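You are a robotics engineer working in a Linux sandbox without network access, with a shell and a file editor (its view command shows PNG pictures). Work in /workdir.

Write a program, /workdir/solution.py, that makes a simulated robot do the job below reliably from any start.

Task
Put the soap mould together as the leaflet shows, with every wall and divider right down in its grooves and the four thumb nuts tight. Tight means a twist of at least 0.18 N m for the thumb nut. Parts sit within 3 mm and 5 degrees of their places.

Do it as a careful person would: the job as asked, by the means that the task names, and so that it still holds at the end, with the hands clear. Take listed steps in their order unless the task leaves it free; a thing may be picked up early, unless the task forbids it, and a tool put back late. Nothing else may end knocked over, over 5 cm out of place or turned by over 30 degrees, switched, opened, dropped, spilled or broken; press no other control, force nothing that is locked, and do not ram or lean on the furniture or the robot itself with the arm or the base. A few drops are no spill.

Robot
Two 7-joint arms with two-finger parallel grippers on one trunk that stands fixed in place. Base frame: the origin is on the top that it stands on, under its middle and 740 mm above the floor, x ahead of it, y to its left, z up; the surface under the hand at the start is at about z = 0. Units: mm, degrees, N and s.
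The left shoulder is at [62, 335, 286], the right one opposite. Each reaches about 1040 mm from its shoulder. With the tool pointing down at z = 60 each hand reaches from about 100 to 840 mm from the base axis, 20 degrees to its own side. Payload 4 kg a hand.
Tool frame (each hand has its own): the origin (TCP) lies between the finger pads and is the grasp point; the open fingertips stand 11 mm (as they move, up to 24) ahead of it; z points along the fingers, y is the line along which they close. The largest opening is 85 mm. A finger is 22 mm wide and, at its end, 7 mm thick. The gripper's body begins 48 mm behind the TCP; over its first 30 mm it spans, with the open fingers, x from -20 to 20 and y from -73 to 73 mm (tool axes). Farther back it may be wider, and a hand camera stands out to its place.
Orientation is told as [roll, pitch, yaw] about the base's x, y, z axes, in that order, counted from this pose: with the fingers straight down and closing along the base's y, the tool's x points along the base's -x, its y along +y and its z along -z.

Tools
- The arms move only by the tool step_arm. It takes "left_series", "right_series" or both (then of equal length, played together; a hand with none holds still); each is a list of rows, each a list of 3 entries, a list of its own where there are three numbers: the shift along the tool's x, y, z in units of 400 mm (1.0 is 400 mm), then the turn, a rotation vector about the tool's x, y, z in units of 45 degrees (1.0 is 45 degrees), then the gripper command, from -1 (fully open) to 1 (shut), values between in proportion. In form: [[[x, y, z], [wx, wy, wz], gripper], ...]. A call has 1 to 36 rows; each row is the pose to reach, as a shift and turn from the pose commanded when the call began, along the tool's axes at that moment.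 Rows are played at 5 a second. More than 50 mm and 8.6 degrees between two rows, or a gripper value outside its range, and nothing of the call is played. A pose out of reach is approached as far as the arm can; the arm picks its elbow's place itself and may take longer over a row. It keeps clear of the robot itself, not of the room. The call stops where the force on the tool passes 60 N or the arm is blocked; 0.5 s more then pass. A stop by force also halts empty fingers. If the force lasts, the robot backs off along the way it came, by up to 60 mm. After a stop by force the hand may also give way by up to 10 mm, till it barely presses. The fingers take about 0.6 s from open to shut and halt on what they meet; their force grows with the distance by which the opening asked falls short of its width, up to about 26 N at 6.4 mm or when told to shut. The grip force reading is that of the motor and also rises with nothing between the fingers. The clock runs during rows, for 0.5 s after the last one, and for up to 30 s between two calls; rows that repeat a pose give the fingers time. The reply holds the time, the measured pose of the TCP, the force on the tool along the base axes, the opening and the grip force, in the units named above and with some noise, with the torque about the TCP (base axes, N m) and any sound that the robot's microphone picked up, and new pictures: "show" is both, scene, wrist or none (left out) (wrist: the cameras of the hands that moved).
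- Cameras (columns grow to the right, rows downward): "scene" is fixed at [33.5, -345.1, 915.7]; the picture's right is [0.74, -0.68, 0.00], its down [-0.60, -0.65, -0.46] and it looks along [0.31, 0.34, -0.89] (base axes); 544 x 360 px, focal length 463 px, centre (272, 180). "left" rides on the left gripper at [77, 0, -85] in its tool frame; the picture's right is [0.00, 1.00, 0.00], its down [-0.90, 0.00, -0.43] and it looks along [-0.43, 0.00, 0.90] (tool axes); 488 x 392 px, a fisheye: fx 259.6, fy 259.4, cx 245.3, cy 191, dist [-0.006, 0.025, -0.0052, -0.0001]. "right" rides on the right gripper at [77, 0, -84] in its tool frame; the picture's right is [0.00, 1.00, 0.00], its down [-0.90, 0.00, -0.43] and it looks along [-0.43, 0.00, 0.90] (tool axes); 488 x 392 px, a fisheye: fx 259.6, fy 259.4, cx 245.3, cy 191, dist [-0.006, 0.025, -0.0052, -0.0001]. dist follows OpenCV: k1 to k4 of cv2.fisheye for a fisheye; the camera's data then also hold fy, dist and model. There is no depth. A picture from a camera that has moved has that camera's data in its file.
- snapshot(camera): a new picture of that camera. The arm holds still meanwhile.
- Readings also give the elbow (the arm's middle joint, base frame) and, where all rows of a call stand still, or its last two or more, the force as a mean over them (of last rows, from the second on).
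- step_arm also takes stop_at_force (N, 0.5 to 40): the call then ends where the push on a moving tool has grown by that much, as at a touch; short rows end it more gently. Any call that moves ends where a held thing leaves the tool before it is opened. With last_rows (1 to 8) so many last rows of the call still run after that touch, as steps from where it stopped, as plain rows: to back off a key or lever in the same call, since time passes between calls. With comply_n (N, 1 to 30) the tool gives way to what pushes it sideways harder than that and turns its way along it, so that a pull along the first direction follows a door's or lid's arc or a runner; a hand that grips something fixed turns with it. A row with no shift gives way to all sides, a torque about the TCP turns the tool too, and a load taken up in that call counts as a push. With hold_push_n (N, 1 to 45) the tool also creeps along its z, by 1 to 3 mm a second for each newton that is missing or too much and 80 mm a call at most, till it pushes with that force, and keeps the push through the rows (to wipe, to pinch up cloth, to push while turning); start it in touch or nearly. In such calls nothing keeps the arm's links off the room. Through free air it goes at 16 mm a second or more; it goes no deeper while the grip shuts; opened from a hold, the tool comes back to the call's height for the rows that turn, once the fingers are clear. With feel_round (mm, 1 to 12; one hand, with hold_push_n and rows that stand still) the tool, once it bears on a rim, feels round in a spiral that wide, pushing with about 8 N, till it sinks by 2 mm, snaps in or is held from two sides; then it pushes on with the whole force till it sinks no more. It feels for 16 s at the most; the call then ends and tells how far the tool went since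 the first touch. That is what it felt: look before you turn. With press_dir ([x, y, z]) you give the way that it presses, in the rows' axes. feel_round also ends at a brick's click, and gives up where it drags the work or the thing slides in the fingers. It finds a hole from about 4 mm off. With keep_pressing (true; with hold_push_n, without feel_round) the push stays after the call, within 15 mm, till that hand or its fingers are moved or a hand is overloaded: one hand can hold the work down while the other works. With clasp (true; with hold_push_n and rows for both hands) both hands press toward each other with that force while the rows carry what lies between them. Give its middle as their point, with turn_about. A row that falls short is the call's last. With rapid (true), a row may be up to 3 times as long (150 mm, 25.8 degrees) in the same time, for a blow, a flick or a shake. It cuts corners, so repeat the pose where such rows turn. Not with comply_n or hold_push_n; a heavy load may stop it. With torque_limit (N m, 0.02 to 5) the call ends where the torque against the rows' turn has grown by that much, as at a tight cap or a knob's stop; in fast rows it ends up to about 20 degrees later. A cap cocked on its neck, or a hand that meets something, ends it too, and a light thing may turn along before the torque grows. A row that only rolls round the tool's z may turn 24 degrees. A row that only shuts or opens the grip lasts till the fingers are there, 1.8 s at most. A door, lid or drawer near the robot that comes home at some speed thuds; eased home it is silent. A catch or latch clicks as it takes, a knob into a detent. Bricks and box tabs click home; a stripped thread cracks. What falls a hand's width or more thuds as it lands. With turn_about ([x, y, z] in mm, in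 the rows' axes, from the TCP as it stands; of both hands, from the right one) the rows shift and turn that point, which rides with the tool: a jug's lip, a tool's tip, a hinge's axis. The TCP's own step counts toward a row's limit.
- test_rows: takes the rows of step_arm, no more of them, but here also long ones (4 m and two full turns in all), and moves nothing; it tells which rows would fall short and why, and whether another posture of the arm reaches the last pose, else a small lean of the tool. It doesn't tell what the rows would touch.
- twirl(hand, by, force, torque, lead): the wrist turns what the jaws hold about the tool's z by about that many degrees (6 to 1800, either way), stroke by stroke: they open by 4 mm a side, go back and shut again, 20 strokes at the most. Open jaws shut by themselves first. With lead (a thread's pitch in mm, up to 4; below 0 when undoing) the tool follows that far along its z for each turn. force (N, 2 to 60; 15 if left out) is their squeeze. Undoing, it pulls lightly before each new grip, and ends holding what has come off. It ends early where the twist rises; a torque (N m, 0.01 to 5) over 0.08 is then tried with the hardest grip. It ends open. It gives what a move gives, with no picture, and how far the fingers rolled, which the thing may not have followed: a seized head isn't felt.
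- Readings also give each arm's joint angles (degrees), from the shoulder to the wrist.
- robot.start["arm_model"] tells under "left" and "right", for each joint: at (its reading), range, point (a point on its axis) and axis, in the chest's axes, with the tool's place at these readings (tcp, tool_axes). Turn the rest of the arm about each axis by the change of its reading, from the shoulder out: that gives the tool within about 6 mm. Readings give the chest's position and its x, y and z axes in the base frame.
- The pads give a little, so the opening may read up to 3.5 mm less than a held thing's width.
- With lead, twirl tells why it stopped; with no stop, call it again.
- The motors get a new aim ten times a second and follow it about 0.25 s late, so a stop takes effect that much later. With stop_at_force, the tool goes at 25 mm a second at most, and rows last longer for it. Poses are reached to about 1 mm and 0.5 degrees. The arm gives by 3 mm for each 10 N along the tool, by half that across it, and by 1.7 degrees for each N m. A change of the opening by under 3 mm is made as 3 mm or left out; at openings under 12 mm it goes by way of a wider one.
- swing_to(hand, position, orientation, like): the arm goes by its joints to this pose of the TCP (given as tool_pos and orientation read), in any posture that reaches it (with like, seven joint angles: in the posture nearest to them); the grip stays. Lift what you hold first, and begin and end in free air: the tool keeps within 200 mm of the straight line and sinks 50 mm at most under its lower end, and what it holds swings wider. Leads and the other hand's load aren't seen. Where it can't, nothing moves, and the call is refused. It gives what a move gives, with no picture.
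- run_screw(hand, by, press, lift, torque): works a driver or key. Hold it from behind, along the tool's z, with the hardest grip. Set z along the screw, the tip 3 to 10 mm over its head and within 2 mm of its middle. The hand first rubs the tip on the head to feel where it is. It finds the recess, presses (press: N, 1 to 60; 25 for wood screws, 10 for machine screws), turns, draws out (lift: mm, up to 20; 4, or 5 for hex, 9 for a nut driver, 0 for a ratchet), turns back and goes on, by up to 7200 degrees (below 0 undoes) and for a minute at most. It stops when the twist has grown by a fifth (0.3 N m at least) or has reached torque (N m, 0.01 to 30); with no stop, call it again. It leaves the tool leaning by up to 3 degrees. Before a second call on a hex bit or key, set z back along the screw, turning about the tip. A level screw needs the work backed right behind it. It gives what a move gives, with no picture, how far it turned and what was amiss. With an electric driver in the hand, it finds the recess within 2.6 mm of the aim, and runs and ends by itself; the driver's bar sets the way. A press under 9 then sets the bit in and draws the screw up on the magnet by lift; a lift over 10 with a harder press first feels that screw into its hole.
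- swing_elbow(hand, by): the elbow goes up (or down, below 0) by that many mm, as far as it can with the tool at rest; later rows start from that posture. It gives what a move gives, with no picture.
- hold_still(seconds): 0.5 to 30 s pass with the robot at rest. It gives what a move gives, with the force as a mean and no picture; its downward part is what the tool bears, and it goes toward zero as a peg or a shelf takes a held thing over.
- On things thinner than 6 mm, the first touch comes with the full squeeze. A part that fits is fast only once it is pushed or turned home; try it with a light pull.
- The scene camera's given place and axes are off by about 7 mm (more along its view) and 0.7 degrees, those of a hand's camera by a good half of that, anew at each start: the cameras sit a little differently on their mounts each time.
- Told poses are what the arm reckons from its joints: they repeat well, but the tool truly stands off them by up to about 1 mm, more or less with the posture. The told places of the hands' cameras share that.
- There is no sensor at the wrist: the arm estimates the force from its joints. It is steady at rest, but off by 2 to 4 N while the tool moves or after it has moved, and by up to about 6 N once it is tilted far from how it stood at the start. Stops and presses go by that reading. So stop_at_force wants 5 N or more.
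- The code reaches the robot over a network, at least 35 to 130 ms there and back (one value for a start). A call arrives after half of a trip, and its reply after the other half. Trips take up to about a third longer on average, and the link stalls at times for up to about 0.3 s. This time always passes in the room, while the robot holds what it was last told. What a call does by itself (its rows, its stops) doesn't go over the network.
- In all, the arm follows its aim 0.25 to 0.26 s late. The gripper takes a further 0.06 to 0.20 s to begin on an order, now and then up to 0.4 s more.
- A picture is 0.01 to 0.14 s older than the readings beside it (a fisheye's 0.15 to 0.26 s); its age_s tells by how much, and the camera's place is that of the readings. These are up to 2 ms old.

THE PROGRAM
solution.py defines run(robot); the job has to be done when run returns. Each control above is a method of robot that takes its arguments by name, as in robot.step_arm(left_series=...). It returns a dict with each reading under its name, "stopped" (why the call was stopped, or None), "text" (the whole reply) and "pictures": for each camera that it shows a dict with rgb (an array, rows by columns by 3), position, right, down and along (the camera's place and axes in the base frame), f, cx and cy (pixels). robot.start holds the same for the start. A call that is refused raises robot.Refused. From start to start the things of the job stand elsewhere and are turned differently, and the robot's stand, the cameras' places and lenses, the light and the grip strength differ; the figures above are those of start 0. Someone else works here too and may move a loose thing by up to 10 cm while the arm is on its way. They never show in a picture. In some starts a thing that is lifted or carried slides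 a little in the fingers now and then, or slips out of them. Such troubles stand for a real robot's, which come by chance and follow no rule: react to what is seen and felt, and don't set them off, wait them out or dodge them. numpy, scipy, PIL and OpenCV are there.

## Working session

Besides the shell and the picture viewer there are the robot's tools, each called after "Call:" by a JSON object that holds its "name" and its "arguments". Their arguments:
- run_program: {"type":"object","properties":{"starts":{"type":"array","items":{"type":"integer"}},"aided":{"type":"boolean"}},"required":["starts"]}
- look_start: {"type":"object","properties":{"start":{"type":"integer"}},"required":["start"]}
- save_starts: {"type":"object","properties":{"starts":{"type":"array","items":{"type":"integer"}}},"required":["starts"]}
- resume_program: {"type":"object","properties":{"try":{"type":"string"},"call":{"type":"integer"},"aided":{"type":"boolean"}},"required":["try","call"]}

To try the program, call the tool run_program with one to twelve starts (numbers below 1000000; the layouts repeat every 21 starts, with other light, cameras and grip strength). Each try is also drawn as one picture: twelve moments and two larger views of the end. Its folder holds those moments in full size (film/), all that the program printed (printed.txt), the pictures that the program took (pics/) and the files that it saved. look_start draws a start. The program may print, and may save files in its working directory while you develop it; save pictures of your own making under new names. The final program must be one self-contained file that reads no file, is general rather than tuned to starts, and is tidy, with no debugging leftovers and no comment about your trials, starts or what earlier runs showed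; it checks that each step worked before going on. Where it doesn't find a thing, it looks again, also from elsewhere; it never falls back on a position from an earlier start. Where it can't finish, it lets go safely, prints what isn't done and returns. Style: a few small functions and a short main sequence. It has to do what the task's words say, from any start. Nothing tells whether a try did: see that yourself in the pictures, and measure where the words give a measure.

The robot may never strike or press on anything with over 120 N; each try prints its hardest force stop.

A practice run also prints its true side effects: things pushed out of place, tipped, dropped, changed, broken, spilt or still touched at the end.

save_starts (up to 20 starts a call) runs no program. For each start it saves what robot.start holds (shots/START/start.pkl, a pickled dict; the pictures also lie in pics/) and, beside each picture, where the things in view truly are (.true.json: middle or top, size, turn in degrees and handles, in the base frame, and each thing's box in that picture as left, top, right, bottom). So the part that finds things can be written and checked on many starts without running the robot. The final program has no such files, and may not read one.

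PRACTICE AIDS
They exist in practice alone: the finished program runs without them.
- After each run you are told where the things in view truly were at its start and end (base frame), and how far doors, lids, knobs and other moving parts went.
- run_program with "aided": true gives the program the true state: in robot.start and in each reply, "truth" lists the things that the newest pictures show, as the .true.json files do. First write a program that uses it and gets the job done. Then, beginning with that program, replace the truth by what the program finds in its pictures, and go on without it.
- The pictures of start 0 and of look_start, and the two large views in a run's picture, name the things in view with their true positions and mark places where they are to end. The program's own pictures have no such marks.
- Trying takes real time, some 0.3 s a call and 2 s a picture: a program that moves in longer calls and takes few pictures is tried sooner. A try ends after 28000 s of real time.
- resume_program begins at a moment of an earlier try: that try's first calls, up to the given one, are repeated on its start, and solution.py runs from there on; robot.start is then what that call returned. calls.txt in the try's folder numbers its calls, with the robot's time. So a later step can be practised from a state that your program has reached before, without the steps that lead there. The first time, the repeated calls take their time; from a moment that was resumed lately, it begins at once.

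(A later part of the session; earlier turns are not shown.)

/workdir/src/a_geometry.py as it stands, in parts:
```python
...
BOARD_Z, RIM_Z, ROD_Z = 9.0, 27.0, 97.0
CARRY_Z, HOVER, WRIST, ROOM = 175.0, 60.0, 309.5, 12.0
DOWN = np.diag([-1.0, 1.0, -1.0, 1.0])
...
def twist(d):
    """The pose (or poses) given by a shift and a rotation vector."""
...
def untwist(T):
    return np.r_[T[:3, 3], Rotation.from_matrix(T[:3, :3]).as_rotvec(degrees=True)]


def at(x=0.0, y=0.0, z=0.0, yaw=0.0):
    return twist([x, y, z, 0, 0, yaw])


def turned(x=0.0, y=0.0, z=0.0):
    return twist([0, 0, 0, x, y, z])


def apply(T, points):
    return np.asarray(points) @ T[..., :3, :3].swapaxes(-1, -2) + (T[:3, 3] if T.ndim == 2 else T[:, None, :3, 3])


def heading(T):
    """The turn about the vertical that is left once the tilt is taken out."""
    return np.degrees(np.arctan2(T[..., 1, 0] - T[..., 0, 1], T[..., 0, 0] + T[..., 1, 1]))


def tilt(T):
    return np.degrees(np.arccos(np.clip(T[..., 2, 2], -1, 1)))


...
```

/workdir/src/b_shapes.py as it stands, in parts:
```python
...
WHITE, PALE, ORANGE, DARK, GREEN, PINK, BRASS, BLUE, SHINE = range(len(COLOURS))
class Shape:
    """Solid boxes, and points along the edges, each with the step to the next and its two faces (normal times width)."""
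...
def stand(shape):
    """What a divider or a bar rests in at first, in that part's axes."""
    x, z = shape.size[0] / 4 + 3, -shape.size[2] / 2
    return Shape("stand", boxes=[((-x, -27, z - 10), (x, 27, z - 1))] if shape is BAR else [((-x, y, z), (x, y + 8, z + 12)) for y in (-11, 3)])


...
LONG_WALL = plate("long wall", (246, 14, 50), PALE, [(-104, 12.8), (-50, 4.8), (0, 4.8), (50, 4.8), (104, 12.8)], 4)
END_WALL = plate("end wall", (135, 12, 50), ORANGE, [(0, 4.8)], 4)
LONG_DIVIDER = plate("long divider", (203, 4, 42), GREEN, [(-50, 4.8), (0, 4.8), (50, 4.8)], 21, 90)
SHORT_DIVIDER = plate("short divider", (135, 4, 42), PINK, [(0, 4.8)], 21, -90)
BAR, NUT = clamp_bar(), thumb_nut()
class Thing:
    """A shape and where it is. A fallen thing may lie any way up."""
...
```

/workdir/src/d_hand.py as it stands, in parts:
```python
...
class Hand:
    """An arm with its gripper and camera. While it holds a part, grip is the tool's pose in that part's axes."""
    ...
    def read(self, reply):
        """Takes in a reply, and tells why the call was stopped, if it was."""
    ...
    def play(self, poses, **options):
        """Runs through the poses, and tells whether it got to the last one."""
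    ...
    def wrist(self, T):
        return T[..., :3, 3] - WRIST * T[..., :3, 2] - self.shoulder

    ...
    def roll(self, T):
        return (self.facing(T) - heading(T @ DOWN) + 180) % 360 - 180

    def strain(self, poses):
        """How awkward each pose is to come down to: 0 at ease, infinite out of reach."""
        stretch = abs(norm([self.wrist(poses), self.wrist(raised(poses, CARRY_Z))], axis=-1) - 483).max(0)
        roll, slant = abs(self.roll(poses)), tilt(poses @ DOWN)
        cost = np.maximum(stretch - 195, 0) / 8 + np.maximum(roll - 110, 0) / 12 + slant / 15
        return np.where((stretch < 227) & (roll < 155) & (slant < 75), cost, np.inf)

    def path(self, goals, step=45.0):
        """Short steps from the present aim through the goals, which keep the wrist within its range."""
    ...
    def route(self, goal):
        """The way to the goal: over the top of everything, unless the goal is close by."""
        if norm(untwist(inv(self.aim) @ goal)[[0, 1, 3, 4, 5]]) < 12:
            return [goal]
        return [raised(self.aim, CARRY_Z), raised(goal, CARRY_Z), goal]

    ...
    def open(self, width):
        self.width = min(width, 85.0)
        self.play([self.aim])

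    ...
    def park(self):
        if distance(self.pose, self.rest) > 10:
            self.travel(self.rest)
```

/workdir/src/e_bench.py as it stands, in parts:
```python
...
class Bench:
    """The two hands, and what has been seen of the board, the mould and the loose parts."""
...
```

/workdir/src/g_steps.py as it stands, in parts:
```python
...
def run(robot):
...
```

```bash
cd /workdir; cat dev/build.py dev/off.py dev/showlog.py dev/sheet.py; ls dev runs shots/0 start0 start0/pics; cat runs/010_start0/printed.txt | head -20; python3 -c "
import pickle
d=pickle.load(open('shots/0/start.pkl','rb'))
print(d.keys()); print(d['text'][:1500])
"
```

```text
import glob,sys
parts=[open(f).read().strip('\n') for f in sorted(glob.glob('/workdir/src/[a-z]_*.py'))]
parts+=[open('/workdir/dev/'+f).read() for f in sys.argv[1:]]
open('/workdir/solution.py','w').write('\n\n\n'.join(parts)+'\n')
import sys,pickle,time,glob
sys.path.insert(0,'/workdir/dev')
for f in sorted(glob.glob('/workdir/src/[a-c]_*.py')): exec(compile(open(f).read(),f,'exec'))
from sheet import sheet
np.set_printoptions(suppress=True,linewidth=200,precision=2)
KIND={s.name:s for s in (LONG_WALL,END_WALL,LONG_DIVIDER,SHORT_DIVIDER,BAR,NUT)}
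def truth_pose(t):
    yaw=t.get('yaw',0)+(90 if t['name'] in('clamp bar','mould base') else 0)
    if t['name']=='mould base': return at(*t['centre'][:2],RIM_Z,(yaw+90)%180-90)
    return at(*t['centre'],yaw)
def show(T): return np.r_[T[:3,3],heading(T),tilt(T)].round(1)
class H:
    def __init__(s,l): s.camera=inv(l['tool'])@camera_pose(l['pic']); s.mount=np.eye(4); s.opening=85
def views_of(log):
    hands={}; out=[]
    for l in log:
        if 'pic' not in l or 'side' not in l: continue
        if l['side'] not in hands:
            ls=[m for m in log if m.get('side')==l['side']]; hands[l['side']]=h=H(l)
            h.camera=h.camera@twist(np.median([untwist(inv(h.camera)@inv(m['tool'])@camera_pose(m['pic'])) for m in ls],0))
            if 'mount' in ls[-1]: h.mount=ls[-1]['mount']
        h=hands[l['side']]; h.opening=l['opening']; v=View(l['pic'],h); v.l=l; v.tag=l['tag']; v.side=l['side']; out.append(v)
    for side,h in hands.items():
        t=np.concatenate([v.tints()[:200:4,::4].reshape(-1,3) for v in out if v.side==side][:6]); h.board_tint=np.median(t[(t[:,0]<-0.04)&(t[:,2]>3.7)],0)
    return hands,out
def draw(v,items,scale=1,solids=()):
    im=cv2.resize(v.rgb[...,::-1],None,fx=scale,fy=scale,interpolation=cv2.INTER_CUBIC)
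    for k,(s,T) in enumerate(items):
        m=match(s,T,v,1.5,solids); p=v.project(apply(T,m[0]))
        for q,f,n,st in zip(p,m[1],m[2],m[4]):
            cv2.circle(im,tuple(np.int32((q+.5)*scale)),1 if scale>1 else 0,(0,255,0) if abs((q-f)@n)<.8 and st>.5 else (0,0,255),-1)
    return im
import sys,pickle; sys.path.insert(0,'/workdir/dev')
from sheet import *
log=pickle.load(open(sys.argv[1]+'/log.pkl','rb'))
if len(sys.argv)==2: print([(i,l['tag']) for i,l in enumerate(log)])
else:
    ims=[]
    for i in map(int,sys.argv[4:]):
        im=log[i]['pic']['rgb'][...,::-1].copy(); cv2.putText(im,'%d %s'%(i,log[i]['tag']),(5,18),0,0.6,(0,0,255),2); ims.append(im)
    sheet(ims,'/workdir/v/t.png',int(sys.argv[2]),float(sys.argv[3]))
import sys,cv2,numpy as np
def sheet(files,out,cols=3,scale=1.0,rot=False):
    ims=[]
    for f in files:
        im=cv2.imread(f) if isinstance(f,str) else f.copy()
        if rot: im=im[::-1,::-1].copy()
        if scale!=1: im=cv2.resize(im,None,fx=scale,fy=scale,interpolation=cv2.INTER_CUBIC)
        if isinstance(f,str): cv2.putText(im,f.split('/')[-1][:-4],(5,18),0,0.6,(0,0,255),2)
        ims.append(im)
    h=max(i.shape[0] for i in ims); w=max(i.shape[1] for i in ims)
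    ims=[cv2.copyMakeBorder(i,0,h-i.shape[0],0,w-i.shape[1],0) for i in ims]
    while len(ims)%cols: ims.append(np.zeros_like(ims[0]))
    cv2.imwrite(out,np.vstack([np.hstack(ims[i:i+cols]) for i in range(0,len(ims),cols)]))
if __name__=='__main__':
    sheet(sys.argv[5:],sys.argv[1],int(sys.argv[2]),float(sys.argv[3]),sys.argv[4]=='1')
dev:
build.py
cal0.py
cal1.py
cal13.pkl
cal5.pkl
col1.py
geo.py
hand1.py
hand2.py
look1.py
mini.py
off.py
p1.py
s1.py
s2.py
s3.py
s4.py
s5.py
s6.py
s7.py
s8.py
sheet.py
showlog.py
t1.py
t2.py
t3.py
t4.py
thead.py

runs:
003_start13
004_start1
005_start1
006_start13
006_start5
007_start13
008_start1
008_start12
008_start16
008_start17
008_start2
008_start34
008_start36
008_start55
008_start6
008_start7
009_start1
009_start15
009_start16
009_start2
009_start3
010_start0
010_start14
010_start18
010_start19
010_start2
010_start3
010_start4
010_start6
010_start7
010_start9

shots/0:
pics
start.pkl

start0:
pics

start0/pics:
000_left.json
000_left.png
000_right.json
000_right.png
000_scene.json
000_scene.png
survey left True [ 0.2  0.1 -0.1  0.  -0.1 -0. ] [ 0.2  0.1 -0.1  0.  -0.1 -0. ] roll -32 j7 -29 5.1
survey left True [ 0.3  0.1  0.2 -0.1 -0.1 -0. ] [ 0.3  0.1  0.2 -0.1 -0.1 -0. ] roll -33 j7 -34 7.4
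survey left True [-1.2  0.4  0.  -0.1 -0.1  0.1] [-1.2  0.4  0.  -0.1 -0.1  0.1] roll -6 j7 -1 9.7
survey left True [ 0.4  0.1  0.1 -0.1 -0.1 -0. ] [ 0.4  0.1  0.1 -0.1 -0.1 -0. ] roll 16 j7 2 12.0
survey left True [-0.8  0.5 -1.   0.  -0.1 -0. ] [-0.8  0.5 -1.   0.  -0.1 -0. ] roll 23 j7 36 14.3
survey right True [-0.5  0.   0.4 -0.2  0.1  0.2] [-0.5  0.   0.4 -0.2  0.1  0.2] roll 62 j7 73 19.5
survey right True [ 0.2 -0.1  0.1  0.   0.  -0. ] [ 0.2 -0.1  0.1  0.   0.  -0. ] roll 39 j7 49 21.2
survey right True [-0.2 -0.2  0.8  0.2  0.3 -0.1] [-0.2 -0.2  0.8  0.2  0.3 -0.1] roll 44 j7 40 22.8
survey right True [ 0.4 -0.8  0.   0.   0.  -0.1] [ 0.4 -0.8  0.   0.   0.  -0.1] roll 15 j7 18 25.1
survey right True [-1.  -0.5 -0.7  0.2  0.3 -0. ] [-1.  -0.5 -0.7  0.2  0.3 -0. ] roll 1 j7 -4 26.6
cal right True [-1.21 -1.2   1.9  -0.3  -0.2  -0.  ] [ 0.39  0.    0.1   0.   -0.1   0.  ] roll 59 j7 71 31.6
cal right True [ 0.09  0.6   0.8   0.1  -0.1  -0.1 ] [-0.01  0.6   0.9  -0.   -0.1  -0.1 ] roll 52 j7 70 34.2
cal right True [-0.21  0.2  -0.5   0.1  -0.1   0.1 ] [-0.21 -0.1  -0.4   0.    0.    0.2 ] roll -42 j7 -17 39.3
cal right True [ 0.05  0.21  0.6  -0.2   0.   -0.2 ] [ 0.04  0.11  0.5  -0.2   0.   -0.1 ] roll -119 j7 -90 44.0
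park right True [-0.4  0.  -0.9  0.2  0.1  0.1] [-0.4  0.  -0.9  0.2  0.1  0.1] roll 1 j7 5 49.0
cal left True [ 0.79 -1.3   0.3  -0.1  -0.1  -0.  ] [ 0.09 -0.3   0.4  -0.1  -0.1  -0.  ] roll -40 j7 -26 54.1
cal left True [ 0.19 -0.7  -0.5   0.1   0.1  -0.  ] [-0.21 -0.1  -0.5   0.2   0.2   0.1 ] roll -22 j7 -7 56.7
cal left True [ 0.69 -0.1   0.6  -0.2   0.1  -0.1 ] [ 0.49 -0.1   0.2  -0.1   0.1  -0.2 ] roll 67 j7 73 61.8
cal left True [-0.15  0.47 -0.3   0.2  -0.2  -0.1 ] [-0.23  0.12 -0.4  -0.2   0.   -0.  ] roll 133 j7 130 66.4
park left True [ 0.2  0.5 -0.5 -0.1  0.2  0. ] [ 0.2  0.5 -0.5 -0.1  0.2  0. ] roll 25 j7 31 71.1
dict_keys(['stopped', 'text', 't', 'left_tool_pos', 'left_orientation', 'left_ft_force', 'left_moment', 'left_width', 'left_finger_force', 'left_joint angles', 'left_elbow', 'right_tool_pos', 'right_orientation', 'right_ft_force', 'right_moment', 'right_width', 'right_finger_force', 'right_joint angles', 'right_elbow', 'chest position', 'chest axes', 'pictures', 'arm_model'])
t: 0.0
left_tool_pos: [453.3, 79.2, 322.4]
left_orientation: [0.0, -0.1, 0.0]
left_ft_force: [0.0, 0.0, 0.0]
left_moment: [0.0, 0.0, 0.0]
left_width: 85.0
left_finger_force: 0.1
left_joint angles: [19.3, 23.1, -20.4, 76.1, 7.9, 82.1, 140.8]
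left_elbow: [215.9, 281.0, 674.0]
right_tool_pos: [402.3, -222.7, 280.0]
right_orientation: [0.0, 0.0, 0.0]
right_ft_force: [0.0, 0.0, 0.0]
right_moment: [0.0, 0.0, 0.0]
right_width: 85.0
right_finger_force: 0.0
right_joint angles: [-35.0, 21.8, -70.6, 100.5, 21.5, 73.0, 139.2]
right_elbow: [177.9, -424.1, 678.9]
chest position: [-0.2, -0.0, 285.8]
chest axes: [[1.0, -0.0004, 0.0], [0.0004, 1.0, 0.0], [0.0, 0.0, 1.0]]
```

View /workdir/start0/pics/000_scene.png

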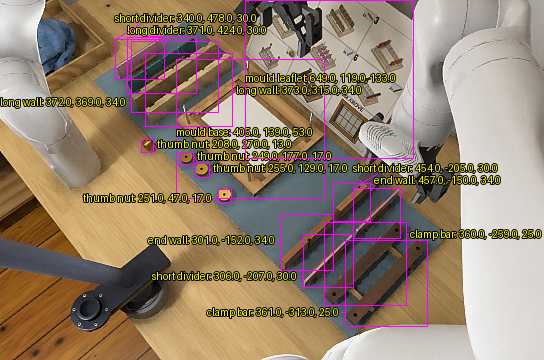

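```bash
cd /workdir; cat shots/0/pics/000_scene.true.json | head -60; ls shots/0/pics; python3 - <<'E'
import pickle
l=pickle.load(open('/workdir/runs/010_start0/log.pkl','rb'))
print(len(l)); print(l[0].keys()); print([x['tag'] for x in l])
print(l[0].get('truth'))
E
```

```text
{"time_s": 0.0, "things": [{"name": "mould base", "centre": [405.0, 139.0, 53.0], "size": [270.0, 220.0, 88.0], "yaw": -89.0, "tilt": 0, "foot_top_z": [9.0, 97.0], "box": [176, 59, 324, 198]}, {"name": "long wall", "centre": [372.0, 369.0, 34.0], "size": [246.0, 14.0, 50.0], "yaw": 1.0, "tilt": 0, "foot_top_z": [9.0, 59.0], "box": [131, 41, 218, 112]}, {"name": "end wall", "centre": [301.0, -152.0, 34.0], "size": [135.0, 12.0, 50.0], "yaw": -179.0, "tilt": 0, "foot_top_z": [9.0, 59.0], "box": [281, 214, 333, 270]}, {"name": "clamp bar", "centre": [360.0, -259.0, 25.0], "size": [24.0, 216.0, 12.0], "yaw": -89.0, "tilt": 0, "foot_top_z": [19.0, 31.0], "box": [324, 222, 406, 305]}, {"name": "long wall", "centre": [373.0, 315.0, 34.0], "size": [246.0, 14.0, 50.0], "yaw": 1.0, "tilt": 0, "foot_top_z": [9.0, 59.0], "box": [145, 53, 232, 126]}, {"name": "end wall", "centre": [457.0, -150.0, 34.0], "size": [135.0, 12.0, 50.0], "yaw": 1.0, "tilt": 0, "foot_top_z": [9.0, 59.0], "box": [333, 183, 370, 221]}, {"name": "clamp bar", "centre": [361.0, -313.0, 25.0], "size": [24.0, 216.0, 12.0], "yaw": -89.0, "tilt": 0, "foot_top_z": [19.0, 31.0], "box": [345, 240, 427, 326]}, {"name": "long divider", "centre": [371.0, 424.0, 30.0], "size": [203.0, 4.0, 42.0], "yaw": 1.0, "tilt": 0, "foot_top_z": [9.0, 51.0], "box": [127, 37, 196, 93]}, {"name": "short divider", "centre": [306.0, -207.0, 30.0], "size": [135.0, 4.0, 42.0], "yaw": 1.0, "tilt": 0, "foot_top_z": [9.0, 51.0], "box": [303, 234, 353, 287]}, {"name":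 "short divider", "centre": [454.0, -205.0, 30.0], "size": [135.0, 4.0, 42.0], "yaw": 1.0, "tilt": 0, "foot_top_z": [9.0, 51.0], "box": [353, 188, 400, 238]}, {"name": "short divider", "centre": [340.0, 478.0, 30.0], "size": [135.0, 4.0, 42.0], "yaw": 1.0, "tilt": 0, "foot_top_z": [9.0, 51.0], "box": [115, 39, 164, 79]}, {"name": "thumb nut", "centre": [208.0, 270.0, 13.0], "size": [28.0, 28.0, 16.0], "yaw": 98.0, "tilt": 90, "foot_top_z": [-5.0, 31.0], "box": [141, 139, 153, 152]}, {"name": "thumb nut", "centre": [249.0, 177.0, 17.0], "size": [28.0, 28.0, 16.0], "yaw": -89.0, "tilt": 0, "foot_top_z": [9.0, 25.0], "box": [180, 152, 193, 164]}, {"name": "thumb nut", "centre": [255.0, 129.0, 17.0], "size": [28.0, 28.0, 16.0], "yaw": 116.0, "tilt": 0, "foot_top_z": [9.0, 25.0], "box": [195, 163, 209, 177]}, {"name": "thumb nut", "centre": [251.0, 47.0, 17.0], "size": [28.0, 28.0, 16.0], "yaw": -89.0, "tilt": 0, "foot_top_z": [9.0, 25.0], "box": [218, 189, 231, 202]}, {"name": "mould leaflet", "centre": [649.0, 119.0, 133.0], "size": [420.0, 193.0, 265.0], "yaw": -91.0, "tilt": 0, "foot_top_z": [0.0, 265.0], "box": [245, 0, 413, 158]}]}000_left.json
000_left.png
000_left.true.json
000_right.json
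000_right.png
000_right.true.json
000_scene.json
000_scene.png
000_scene.true.json
25
dict_keys(['tag', 'truth'])
['start', 'survey', 'survey', 'survey', 'survey', 'survey', 'survey', 'survey', 'survey', 'survey', 'survey', 'cal', 'cal', 'again', 'cal', 'again', 'cal', 'park', 'cal', 'cal', 'again', 'cal', 'again', 'cal', 'park']
[{'name': 'mould base', 'centre': [405.0, 139.0, 53.0], 'size': [270.0, 220.0, 88.0], 'yaw': -89.0, 'tilt': 0, 'foot_top_z': [9.0, 97.0]}, {'name': 'long wall', 'centre': [372.0, 369.0, 34.0], 'size': [246.0, 14.0, 50.0], 'yaw': 1.0, 'tilt': 0, 'foot_top_z': [9.0, 59.0]}, {'name': 'end wall', 'centre': [301.0, -152.0, 34.0], 'size': [135.0, 12.0, 50.0], 'yaw': -179.0, 'tilt': 0, 'foot_top_z': [9.0, 59.0]}, {'name': 'clamp bar', 'centre': [360.0, -259.0, 25.0], 'size': [24.0, 216.0, 12.0], 'yaw': -89.0, 'tilt': 0, 'foot_top_z': [19.0, 31.0]}, {'name': 'long wall', 'centre': [373.0, 315.0, 34.0], 'size': [246.0, 14.0, 50.0], 'yaw': 1.0, 'tilt': 0, 'foot_top_z': [9.0, 59.0]}, {'name': 'end wall', 'centre': [457.0, -150.0, 34.0], 'size': [135.0, 12.0, 50.0], 'yaw': 1.0, 'tilt': 0, 'foot_top_z': [9.0, 59.0]}, {'name': 'clamp bar', 'centre': [361.0, -313.0, 25.0], 'size': [24.0, 216.0, 12.0], 'yaw': -89.0, 'tilt': 0, 'foot_top_z': [19.0, 31.0]}, {'name': 'long divider', 'centre': [371.0, 424.0, 30.0], 'size': [203.0, 4.0, 42.0], 'yaw': 1.0, 'tilt': 0, 'foot_top_z': [9.0, 51.0]}, {'name': 'short divider', 'centre': [306.0, -207.0, 30.0], 'size': [135.0, 4.0, 42.0], 'yaw': 1.0, 'tilt': 0, 'foot_top_z': [9.0, 51.0]}, {'name': 'short divider', 'centre': [454.0, -205.0, 30.0], 'size': [135.0, 4.0, 42.0], 'yaw': 1.0, 'tilt': 0, 'foot_top_z': [9.0, 51.0]}, {'name': 'short divider', 'centre': [340.0, 478.0, 30.0], 'size': [135.0, 4.0, 42.0], 'yaw': 1.0, 'tilt':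 0, 'foot_top_z': [9.0, 51.0]}, {'name': 'thumb nut', 'centre': [208.0, 270.0, 13.0], 'size': [28.0, 28.0, 16.0], 'yaw': 98.0, 'tilt': 90, 'foot_top_z': [-5.0, 31.0]}, {'name': 'thumb nut', 'centre': [249.0, 177.0, 17.0], 'size': [28.0, 28.0, 16.0], 'yaw': -89.0, 'tilt': 0, 'foot_top_z': [9.0, 25.0]}, {'name': 'thumb nut', 'centre': [255.0, 129.0, 17.0], 'size': [28.0, 28.0, 16.0], 'yaw': 116.0, 'tilt': 0, 'foot_top_z': [9.0, 25.0]}, {'name': 'thumb nut', 'centre': [251.0, 47.0, 17.0], 'size': [28.0, 28.0, 16.0], 'yaw': -89.0, 'tilt': 0, 'foot_top_z': [9.0, 25.0]}, {'name': 'mould leaflet', 'centre': [649.0, 119.0, 133.0], 'size': [420.0, 193.0, 265.0], 'yaw': -91.0, 'tilt': 0, 'foot_top_z': [0.0, 265.0]}]
```

```bash
cd /workdir; cat > dev/fake.py <<'E'
"""Planner-only dry run: kinematics without physics, truth instead of vision."""
import sys,pickle,time,glob,json,collections
for f in sorted(glob.glob('/workdir/src/[a-z]_*.py')): exec(compile(open(f).read(),f,'exec'))
np.set_printoptions(suppress=True,linewidth=200,precision=1)
KIND={s.name:s for s in (LONG_WALL,END_WALL,LONG_DIVIDER,SHORT_DIVIDER,BAR,NUT)}
def truth_pose(t):
    yaw=t.get('yaw',0)+(90 if t['name'] in('clamp bar','mould base') else 0)
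    if t['name']=='mould base': return at(*t['centre'][:2],RIM_Z,(yaw+90)%180-90)
    if t['name']=='thumb nut' and t['tilt']>30: return at(*t['centre'])@turned(y=-t['tilt'])
    return at(*t['centre'],yaw)
def show(T): return np.r_[T[:3,3],heading(T),tilt(T)].round(0)
class Fake:
    class Refused(Exception): pass
    def __init__(s,n):
        s.start=pickle.load(open(f'/workdir/shots/{n}/start.pkl','rb')); s.r=dict(s.start); s.t=0; s.want={}
        s.truth=json.load(open(f'/workdir/shots/{n}/pics/000_scene.true.json'))['things']
    def pose(s,side):
        T=at(*s.r[side+'_tool_pos']); T[:3,:3]=Rotation.from_euler('xyz',s.r[side+'_orientation'],degrees=True).as_matrix()@DOWN[:3,:3]; return T
    def step_arm(s,**k):
        for side in('left','right'):
            rows=k.get(side+'_series')
            if not rows: continue
            T0=s.pose(side); last=T0
            assert len(rows)<=36
            for a,b,g in rows:
                T=T0@twist(np.r_[np.array(a)*400,np.array(b)*45]); d=untwist(inv(last)@T); last=T
                assert norm(d[:3])<50 and norm(d[3:])<8.6,(d,)
                assert -1<=g<=1
            s.r[side+'_tool_pos']=T[:3,3].tolist(); s.r[side+'_orientation']=Rotation.from_matrix(T[:3,:3]@DOWN[:3,:3]).as_euler('xyz',degrees=True).tolist()
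            w=(1-g)*42.5; s.r[side+'_width']=max(w,s.want.get(side,0)); s.t+=len(rows)*.2+.7
        s.r['stopped']=None; return dict(s.r)
    def test_rows(s,**k): return {'text':'every row is in reach'}
    def twirl(s,**k): s.t+=30; return dict(s.r,stopped='tight')
def take_stock(bench):
    r=bench.hands[0].robot
    m=[t for t in r.truth if t['name']=='mould base'][0]; bench.mould.pose=truth_pose(m)
    ps=[t for t in r.truth if t['name'] in KIND and t['name']!='thumb nut']
    yaw=bench.mould.pose.copy(); yaw[:3,3]=0
    c=apply(inv(bench.mould.pose),[t['centre'] for t in ps]); mid=(c.min(0)+c.max(0))/2
    half=np.array([150,430,4.5]); P=bench.mould.pose@at(-20,mid[1],0); P[2,3]=4.5
    bench.board=Thing(Shape('board',2*half,BLUE,[(-half,half)]),P)
    bench.parts=[Thing(KIND[t['name']],truth_pose(t),t['name']=='thumb nut') for t in r.truth if t['name'] in KIND]
    bench.stands = [Thing(stand(p.shape), p.pose) for p in bench.parts if p.shape in (LONG_DIVIDER, SHORT_DIVIDER, BAR) and not p.fallen]
    print('parts',len(bench.parts))
Hand.look=lambda s:s.play([s.aim])
relocate=lambda *a:None
follow_mould=lambda *a:None
measure_grip=lambda *a:None
def refine(shape,T,*a): return (T[0] if T.ndim==3 else T),1.0
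_grasp=grasp
def grasp(hand,part,grip,width):
    hand.robot.want[hand.side]=width; print('  grasp',hand.side,part.shape.name,show(part.pose),'grip',untwist(grip@DOWN),'roll %.0f'%hand.roll(part.pose@grip),'tilt %.0f'%tilt(part.pose@grip@DOWN),'t %.0f'%hand.robot.t); _grasp(hand,part,grip,width)
_let=Hand.let_go
def let(s): print('    let go',s.side,show(s.part.pose),'roll %.0f'%s.roll(s.pose),'tilt %.0f'%tilt(s.pose@DOWN)); s.robot.want[s.side]=0; _let(s)
Hand.let_go=let
CPU=collections.Counter()
def timed(name):
    f=globals()[name]
    def g(*a,**k):
        t=time.process_time()
        try: return f(*a,**k)
        finally: CPU[name]+=time.process_time()-t; CPU[name+'#']+=1
    globals()[name]=g
for n in 'choose_pick choose_seat choose_spot choose_meeting tighten'.split(): timed(n)
if __name__=='__main__':
    r=Fake(int(sys.argv[1])); run(r); print('t',r.t,{k:round(v,1) for k,v in CPU.items()})
E
python3 dev/fake.py 0
```

```text
parts 14
  grasp left long wall [372. 369.  34.   1.   0.] grip [  0.    0.   16.8   0.    0.  180. ] roll 0 tilt 0 t 14
    let go left [334. 138.  43. -89.   0.] roll 48 tilt 0
  grasp left long wall [373. 315.  34.   1.   0.] grip [  0.    0.   16.8   0.    0.  180. ] roll -10 tilt 0 t 44
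    let go left [476. 140.  43.  91.   0.] roll -121 tilt 0
  grasp left end wall [ 301. -152.   34. -179.    0.] grip [ 0.   0.  16.9  0.   0.   0. ] roll -70 tilt 0 t 74
    let go left [ 403.  243.   43. -179.    0.] roll -21 tilt 0
  grasp left end wall [ 457. -150.   34.    1.    0.] grip [  0.    0.   16.9   0.    0.  180. ] roll -57 tilt 0 t 108
    let go left [407.  35.  43.   1.   0.] roll -47 tilt 0
  grasp left long divider [ 371.  424.   30. -179.    0.] grip [ 0.   0.  22.6  0.   0.   0. ] roll 10 tilt 0 t 141
    let go left [405. 139.  45.  91.   0.] roll 54 tilt 0
  grasp left short divider [ 306. -207.   30.    1.    0.] grip [ 0.  0. 26.  0.  0.  0.] roll 108 tilt 0 t 174
    let go left [ 406.   89.   68. -179.    0.] roll -42 tilt 0
  grasp right short divider [ 454. -205.   30. -179.    0.] grip [ 0.  0. 26.  0.  0.  0.] roll 32 tilt 0 t 209
    let go right [ 405.  139.   68. -179.    0.] roll 68 tilt 0
  grasp left short divider [ 340.  478.   30. -179.    0.] grip [ 0.  0. 26.  0.  0.  0.] roll 21 tilt 0 t 242
    let go left [ 404.  189.   68. -179.    0.] roll -29 tilt 0
  grasp right clamp bar [ 360. -259.   25. -179.    0.] grip [ 0.   0.  18.2  0.   0.   0. ] roll 28 tilt 0 t 273
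    let go right [ 407.   35.   74. -179.    0.] roll 61 tilt 0
  grasp right clamp bar [ 361. -313.   25. -179.    0.] grip [ 0.   0.  18.2  0.   0.   0. ] roll 18 tilt 0 t 303
    let go right [ 403.  243.   74. -179.    0.] roll 73 tilt 0
  grasp right thumb nut [208. 270.  13. 180.  90.] grip [-13.1   0.   10.1   0.  -60.    0. ] roll 106 tilt 30 t 335
    let go right [ 418.  369.   20. -149.   90.] roll 54 tilt 30
  grasp right thumb nut [ 418.  369.   20. -149.   90.] grip [-15.7   0.   11.6   0.  -60.    0. ] roll 54 tilt 30 t 356
    let go right [379. -40.  16. 160.  15.] roll 56 tilt 45
  grasp right thumb nut [379. -40.  16. 130.  15.] grip [ -4.7   0.   20.1   0.  -15.    0. ] roll 105 tilt 8 t 380
    let go right [313.  33.  94. 136.   0.] roll 103 tilt 15
  grasp right thumb nut [ 249.  177.   17. -104.    0.] grip [ 0.   0.  17.7  0.   0.   0. ] roll 8 tilt 0 t 482
    let go right [ 309.  241.   94. -104.    0.] roll 5 tilt 0
  grasp right thumb nut [ 255.  129.   17. -109.    0.] grip [ 0.   0.  17.7  0.   0.   0. ] roll 11 tilt 0 t 582
    let go right [ 501.   37.   94. -134.    0.] roll 9 tilt 0
  grasp left thumb nut [251.  47.  17. 121.   0.] grip [ 0.   0.  17.7  0.   0.   0. ] roll -3 tilt 0 t 687
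    let go left [497. 245.  94. 166.   0.] roll -3 tilt 0
The mould is together and its nuts are tight.
t 784.7999999999982 {'choose_pick': 8.8, 'choose_pick#': 32, 'choose_seat': 0.1, 'choose_seat#': 16, 'choose_spot': 0.3, 'choose_spot#': 2, 'tighten': 0.1, 'tighten#': 4}
```

```bash
cd /workdir; df -h . | tail -1; ls runs/010_start0 runs/010_start0/pics | head -30; head -5 runs/010_start0/calls.txt | cut -c1-300; cat runs/010_start0/pics/*left.json | head -c 700; for n in 1 3 5 9 10 14 18 20; do python3 dev/fake.py $n 2>&1 | grep -A8 -E "Setback|Not done|Error|clamp bar" | grep -vE "clamp bar" | tail -22 | cut -c1-150 | grep -E "Setback|Not done|Error|^t |grasp" | head -8; echo; done
```

```text
/dev/vda        252G  2.4G   79G   3% /
runs/010_start0:
calls.txt
film
film.png
log.pkl
pics
printed.txt
solution.py

runs/010_start0/pics:
000_left.json
000_left.png
000_right.json
000_right.png
000_scene.json
000_scene.png
003_left.json
003_left.png
005_left.json
005_left.png
007_left.json
007_left.png
010_left.json
010_left.png
012_left.json
012_left.png
015_right.json
015_right.png
017_right.json
017_right.png
1 5.1 s step_arm
2 5.2 s snapshot
3 7.4 s step_arm
4 7.5 s snapshot
5 9.7 s step_arm
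{"position": [376.5, 79.3, 407.1], "right": [0.0012, 1.0, 0.0006], "down": [0.9025, -0.0014, 0.4307], "along": [0.4307, 0.0001, -0.9025], "f": 259.6, "cx": 245.3, "cy": 191.0, "fy": 259.4, "dist": [-0.006, 0.025, -0.0052, -0.0001], "model": "fisheye", "age_s": 0.25}{"position": [477.3, 120.2, 364.8], "right": [0.0004, -1.0, -0.0003], "down": [-0.9019, -0.0005, 0.4319], "along": [-0.4318, 0.0, -0.9019], "f": 259.6, "cx": 245.3, "cy": 191.0, "fy": 259.4, "dist": [-0.006, 0.025, -0.0052, -0.0001], "model": "fisheye", "age_s": 0.236}{"position": [327.6, 210.0, 364.5], "right": [-0.0011, -1.0, 0.0004], "down": [-0.9019, 0.0011, 0.4319], "along": [-0.4319, 0.0001, -0.9019], "f": 259.6, "cx": 245.3  grasp right thumb nut [ 255.  245.   17. -165.    0.] grip [ 0.   0.  17.7  0.   0.   0. ] roll 71 tilt 0 t 334
  grasp right thumb nut [ 265.  188.   17. -152.    0.] grip [ 0.   0.  17.7  0.   0.   0. ] roll 55 tilt 0 t 435
  grasp right thumb nut [ 255.  115.   17. -105.    0.] grip [ 0.   0.  17.7  0.   0.   0. ] roll 6 tilt 0 t 536
  grasp left thumb nut [255.  50.  17. 120.   0.] grip [ 0.   0.  17.7  0.   0.   0. ] roll -1 tilt 0 t 641

  grasp right thumb nut [121. 259.  12.   0.  44.] grip [ 0.   0.  17.7  0.   0.   0. ] roll -60 tilt 44 t 338
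  grasp right thumb nut [142. 208.  17. -93.   0.] grip [ 0.   0.  17.7  0.   0.   0. ] roll 9 tilt 0 t 440
  grasp right thumb nut [121. 117.  12.   0.  50.] grip [ 3.9  0.  17.2  0.  15.   0. ] roll -60 tilt 35 t 543
  grasp left thumb nut [132.  57.  17. 112.   0.] grip [ 0.   0.  17.7  0.   0.   0. ] roll -13 tilt 0 t 651

  grasp right thumb nut [ 255.  245.   17. -165.    0.] grip [ 0.   0.  17.7  0.   0.   0. ] roll 71 tilt 0 t 334
  grasp right thumb nut [ 255.  180.   17. -105.    0.] grip [ 0.   0.  17.7  0.   0.   0. ] roll 9 tilt 0 t 434
  grasp right thumb nut [221.  96.  11.   0.  45.] grip [ 0.   0.  20.7  0.   0.   0. ] roll -66 tilt 45 t 538
  grasp left thumb nut [234.  39.  17. 119.   0.] grip [ 0.   0.  17.7  0.   0.   0. ] roll -4 tilt 0 t 646

  grasp right thumb nut [222. 254.  12. 180.  52.] grip [ 0.   0.  20.7  0.   0.   0. ] roll 114 tilt 52 t 335
  grasp right thumb nut [234. 161.  17. -98.   0.] grip [ 0.   0.  17.7  0.   0.   0. ] roll 3 tilt 0 t 437
  grasp right thumb nut [213.  91.  13.   0.  90.] grip [12.8  0.  15.3  0.  45.   0. ] roll -65 tilt 45 t 540
  grasp right thumb nut [277. -42.  16.  -8.  15.] grip [ 0.   0.  23.2  0.   0.   0. ] roll -90 tilt 15 t 565

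  grasp right thumb nut [ 205.  245.   17. -165.    0.] grip [ 0.   0.  17.7  0.   0.   0. ] roll 76 tilt 0 t 330
  grasp right thumb nut [ 205.  180.   17. -105.    0.] grip [ 0.   0.  17.7  0.   0.   0. ] roll 14 tilt 0 t 430
  grasp right thumb nut [ 170.  124.   10. -177.    0.] grip [ 0.   0.  17.7  0.   0.   0. ] roll 88 tilt 0 t 531
  grasp left thumb nut [205.  50.  17. 120.   0.] grip [ 0.   0.  17.7  0.   0.   0. ] roll -8 tilt 0 t 638

  grasp right thumb nut [ 259.  234.   17. -149.    0.] grip [ 0.   0.  17.7  0.   0.   0. ] roll 54 tilt 0 t 334
  grasp right thumb nut [ 251.  187.   17. -106.    0.] grip [ 0.   0.  17.7  0.   0.   0. ] roll 11 tilt 0 t 434
  grasp right thumb nut [ 235.  116.   17. -113.    0.] grip [ 0.   0.  17.7  0.   0.   0. ] roll 16 tilt 0 t 534
  grasp left thumb nut [213.  60.  10. 176.   0.] grip [ 0.   0.  17.7  0.   0.   0. ] roll -62 tilt 0 t 639

  grasp right thumb nut [121. 232.  12.   0.  41.] grip [ 0.   0.  17.7  0.   0.   0. ] roll -60 tilt 41 t 337
  grasp right thumb nut [155. 180.  17. -90.   0.] grip [ 0.   0.  17.7  0.   0.   0. ] roll 4 tilt 0 t 439
  grasp right thumb nut [121. 120.  10.  -7.   0.] grip [ 0.   0.  17.7  0.   0.   0. ] roll -76 tilt 0 t 541
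  grasp left thumb nut [155.  50.  17. 120.   0.] grip [ 0.   0.  17.7  0.   0.   0. ] roll -17 tilt 0 t 648

  grasp right thumb nut [155. 245.  17. -45.   0.] grip [ 0.   0.  17.7  0.   0.   0. ] roll -40 tilt 0 t 336
  grasp right thumb nut [134. 170.  17. -87.   0.] grip [ 0.   0.  17.7  0.   0.   0. ] roll 3 tilt 0 t 435
  grasp right thumb nut [121. 105.  11.   0.  43.] grip [ 0.   0.  20.7  0.   0.   0. ] roll -55 tilt 43 t 538
  grasp left thumb nut [155.  50.  17. 120.   0.] grip [ 0.   0.  17.7  0.   0.   0. ] roll -17 tilt 0 t 646
```

```bash
cd /workdir; cat > dev/reach1.py <<'E'
import pickle,os
def run(robot):
    rng=np.random.default_rng(os.getpid())
    bench=Bench(robot); out=[]
    for h in bench.hands: h.park()
    n=0
    while n<350:
        h=bench.hands[int(rng.random()<0.7)]
        p=[rng.uniform(100,280),rng.uniform(20,290),rng.uniform(20,35)]
        a=rng.uniform(0,2*np.pi); s=rng.choice([0,15,30,45,55])
        T=twist(p+[s*np.cos(a),s*np.sin(a),0])@turned(z=rng.uniform(-180,180))@DOWN
        if not np.isfinite(h.strain(T)): continue
        n+=1
        poses=h.path([*h.route(T@at(z=-HOVER)),T]); rows=h.rows(poses)[h.side+'_series'][::-(len(poses)//36+1)][::-1]
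        try: text=robot.test_rows(**{h.side+'_series':rows})['text']
        except robot.Refused as e: text='refused '+str(e)
        out.append((h.side,T,h.wrist(T)+h.shoulder,h.roll(T),len(rows),text))
    pickle.dump(out,open('reach.pkl','wb'))
    print('.\n'*1500)
E
python3 dev/build.py reach1.py
```

```text
(no output)
```

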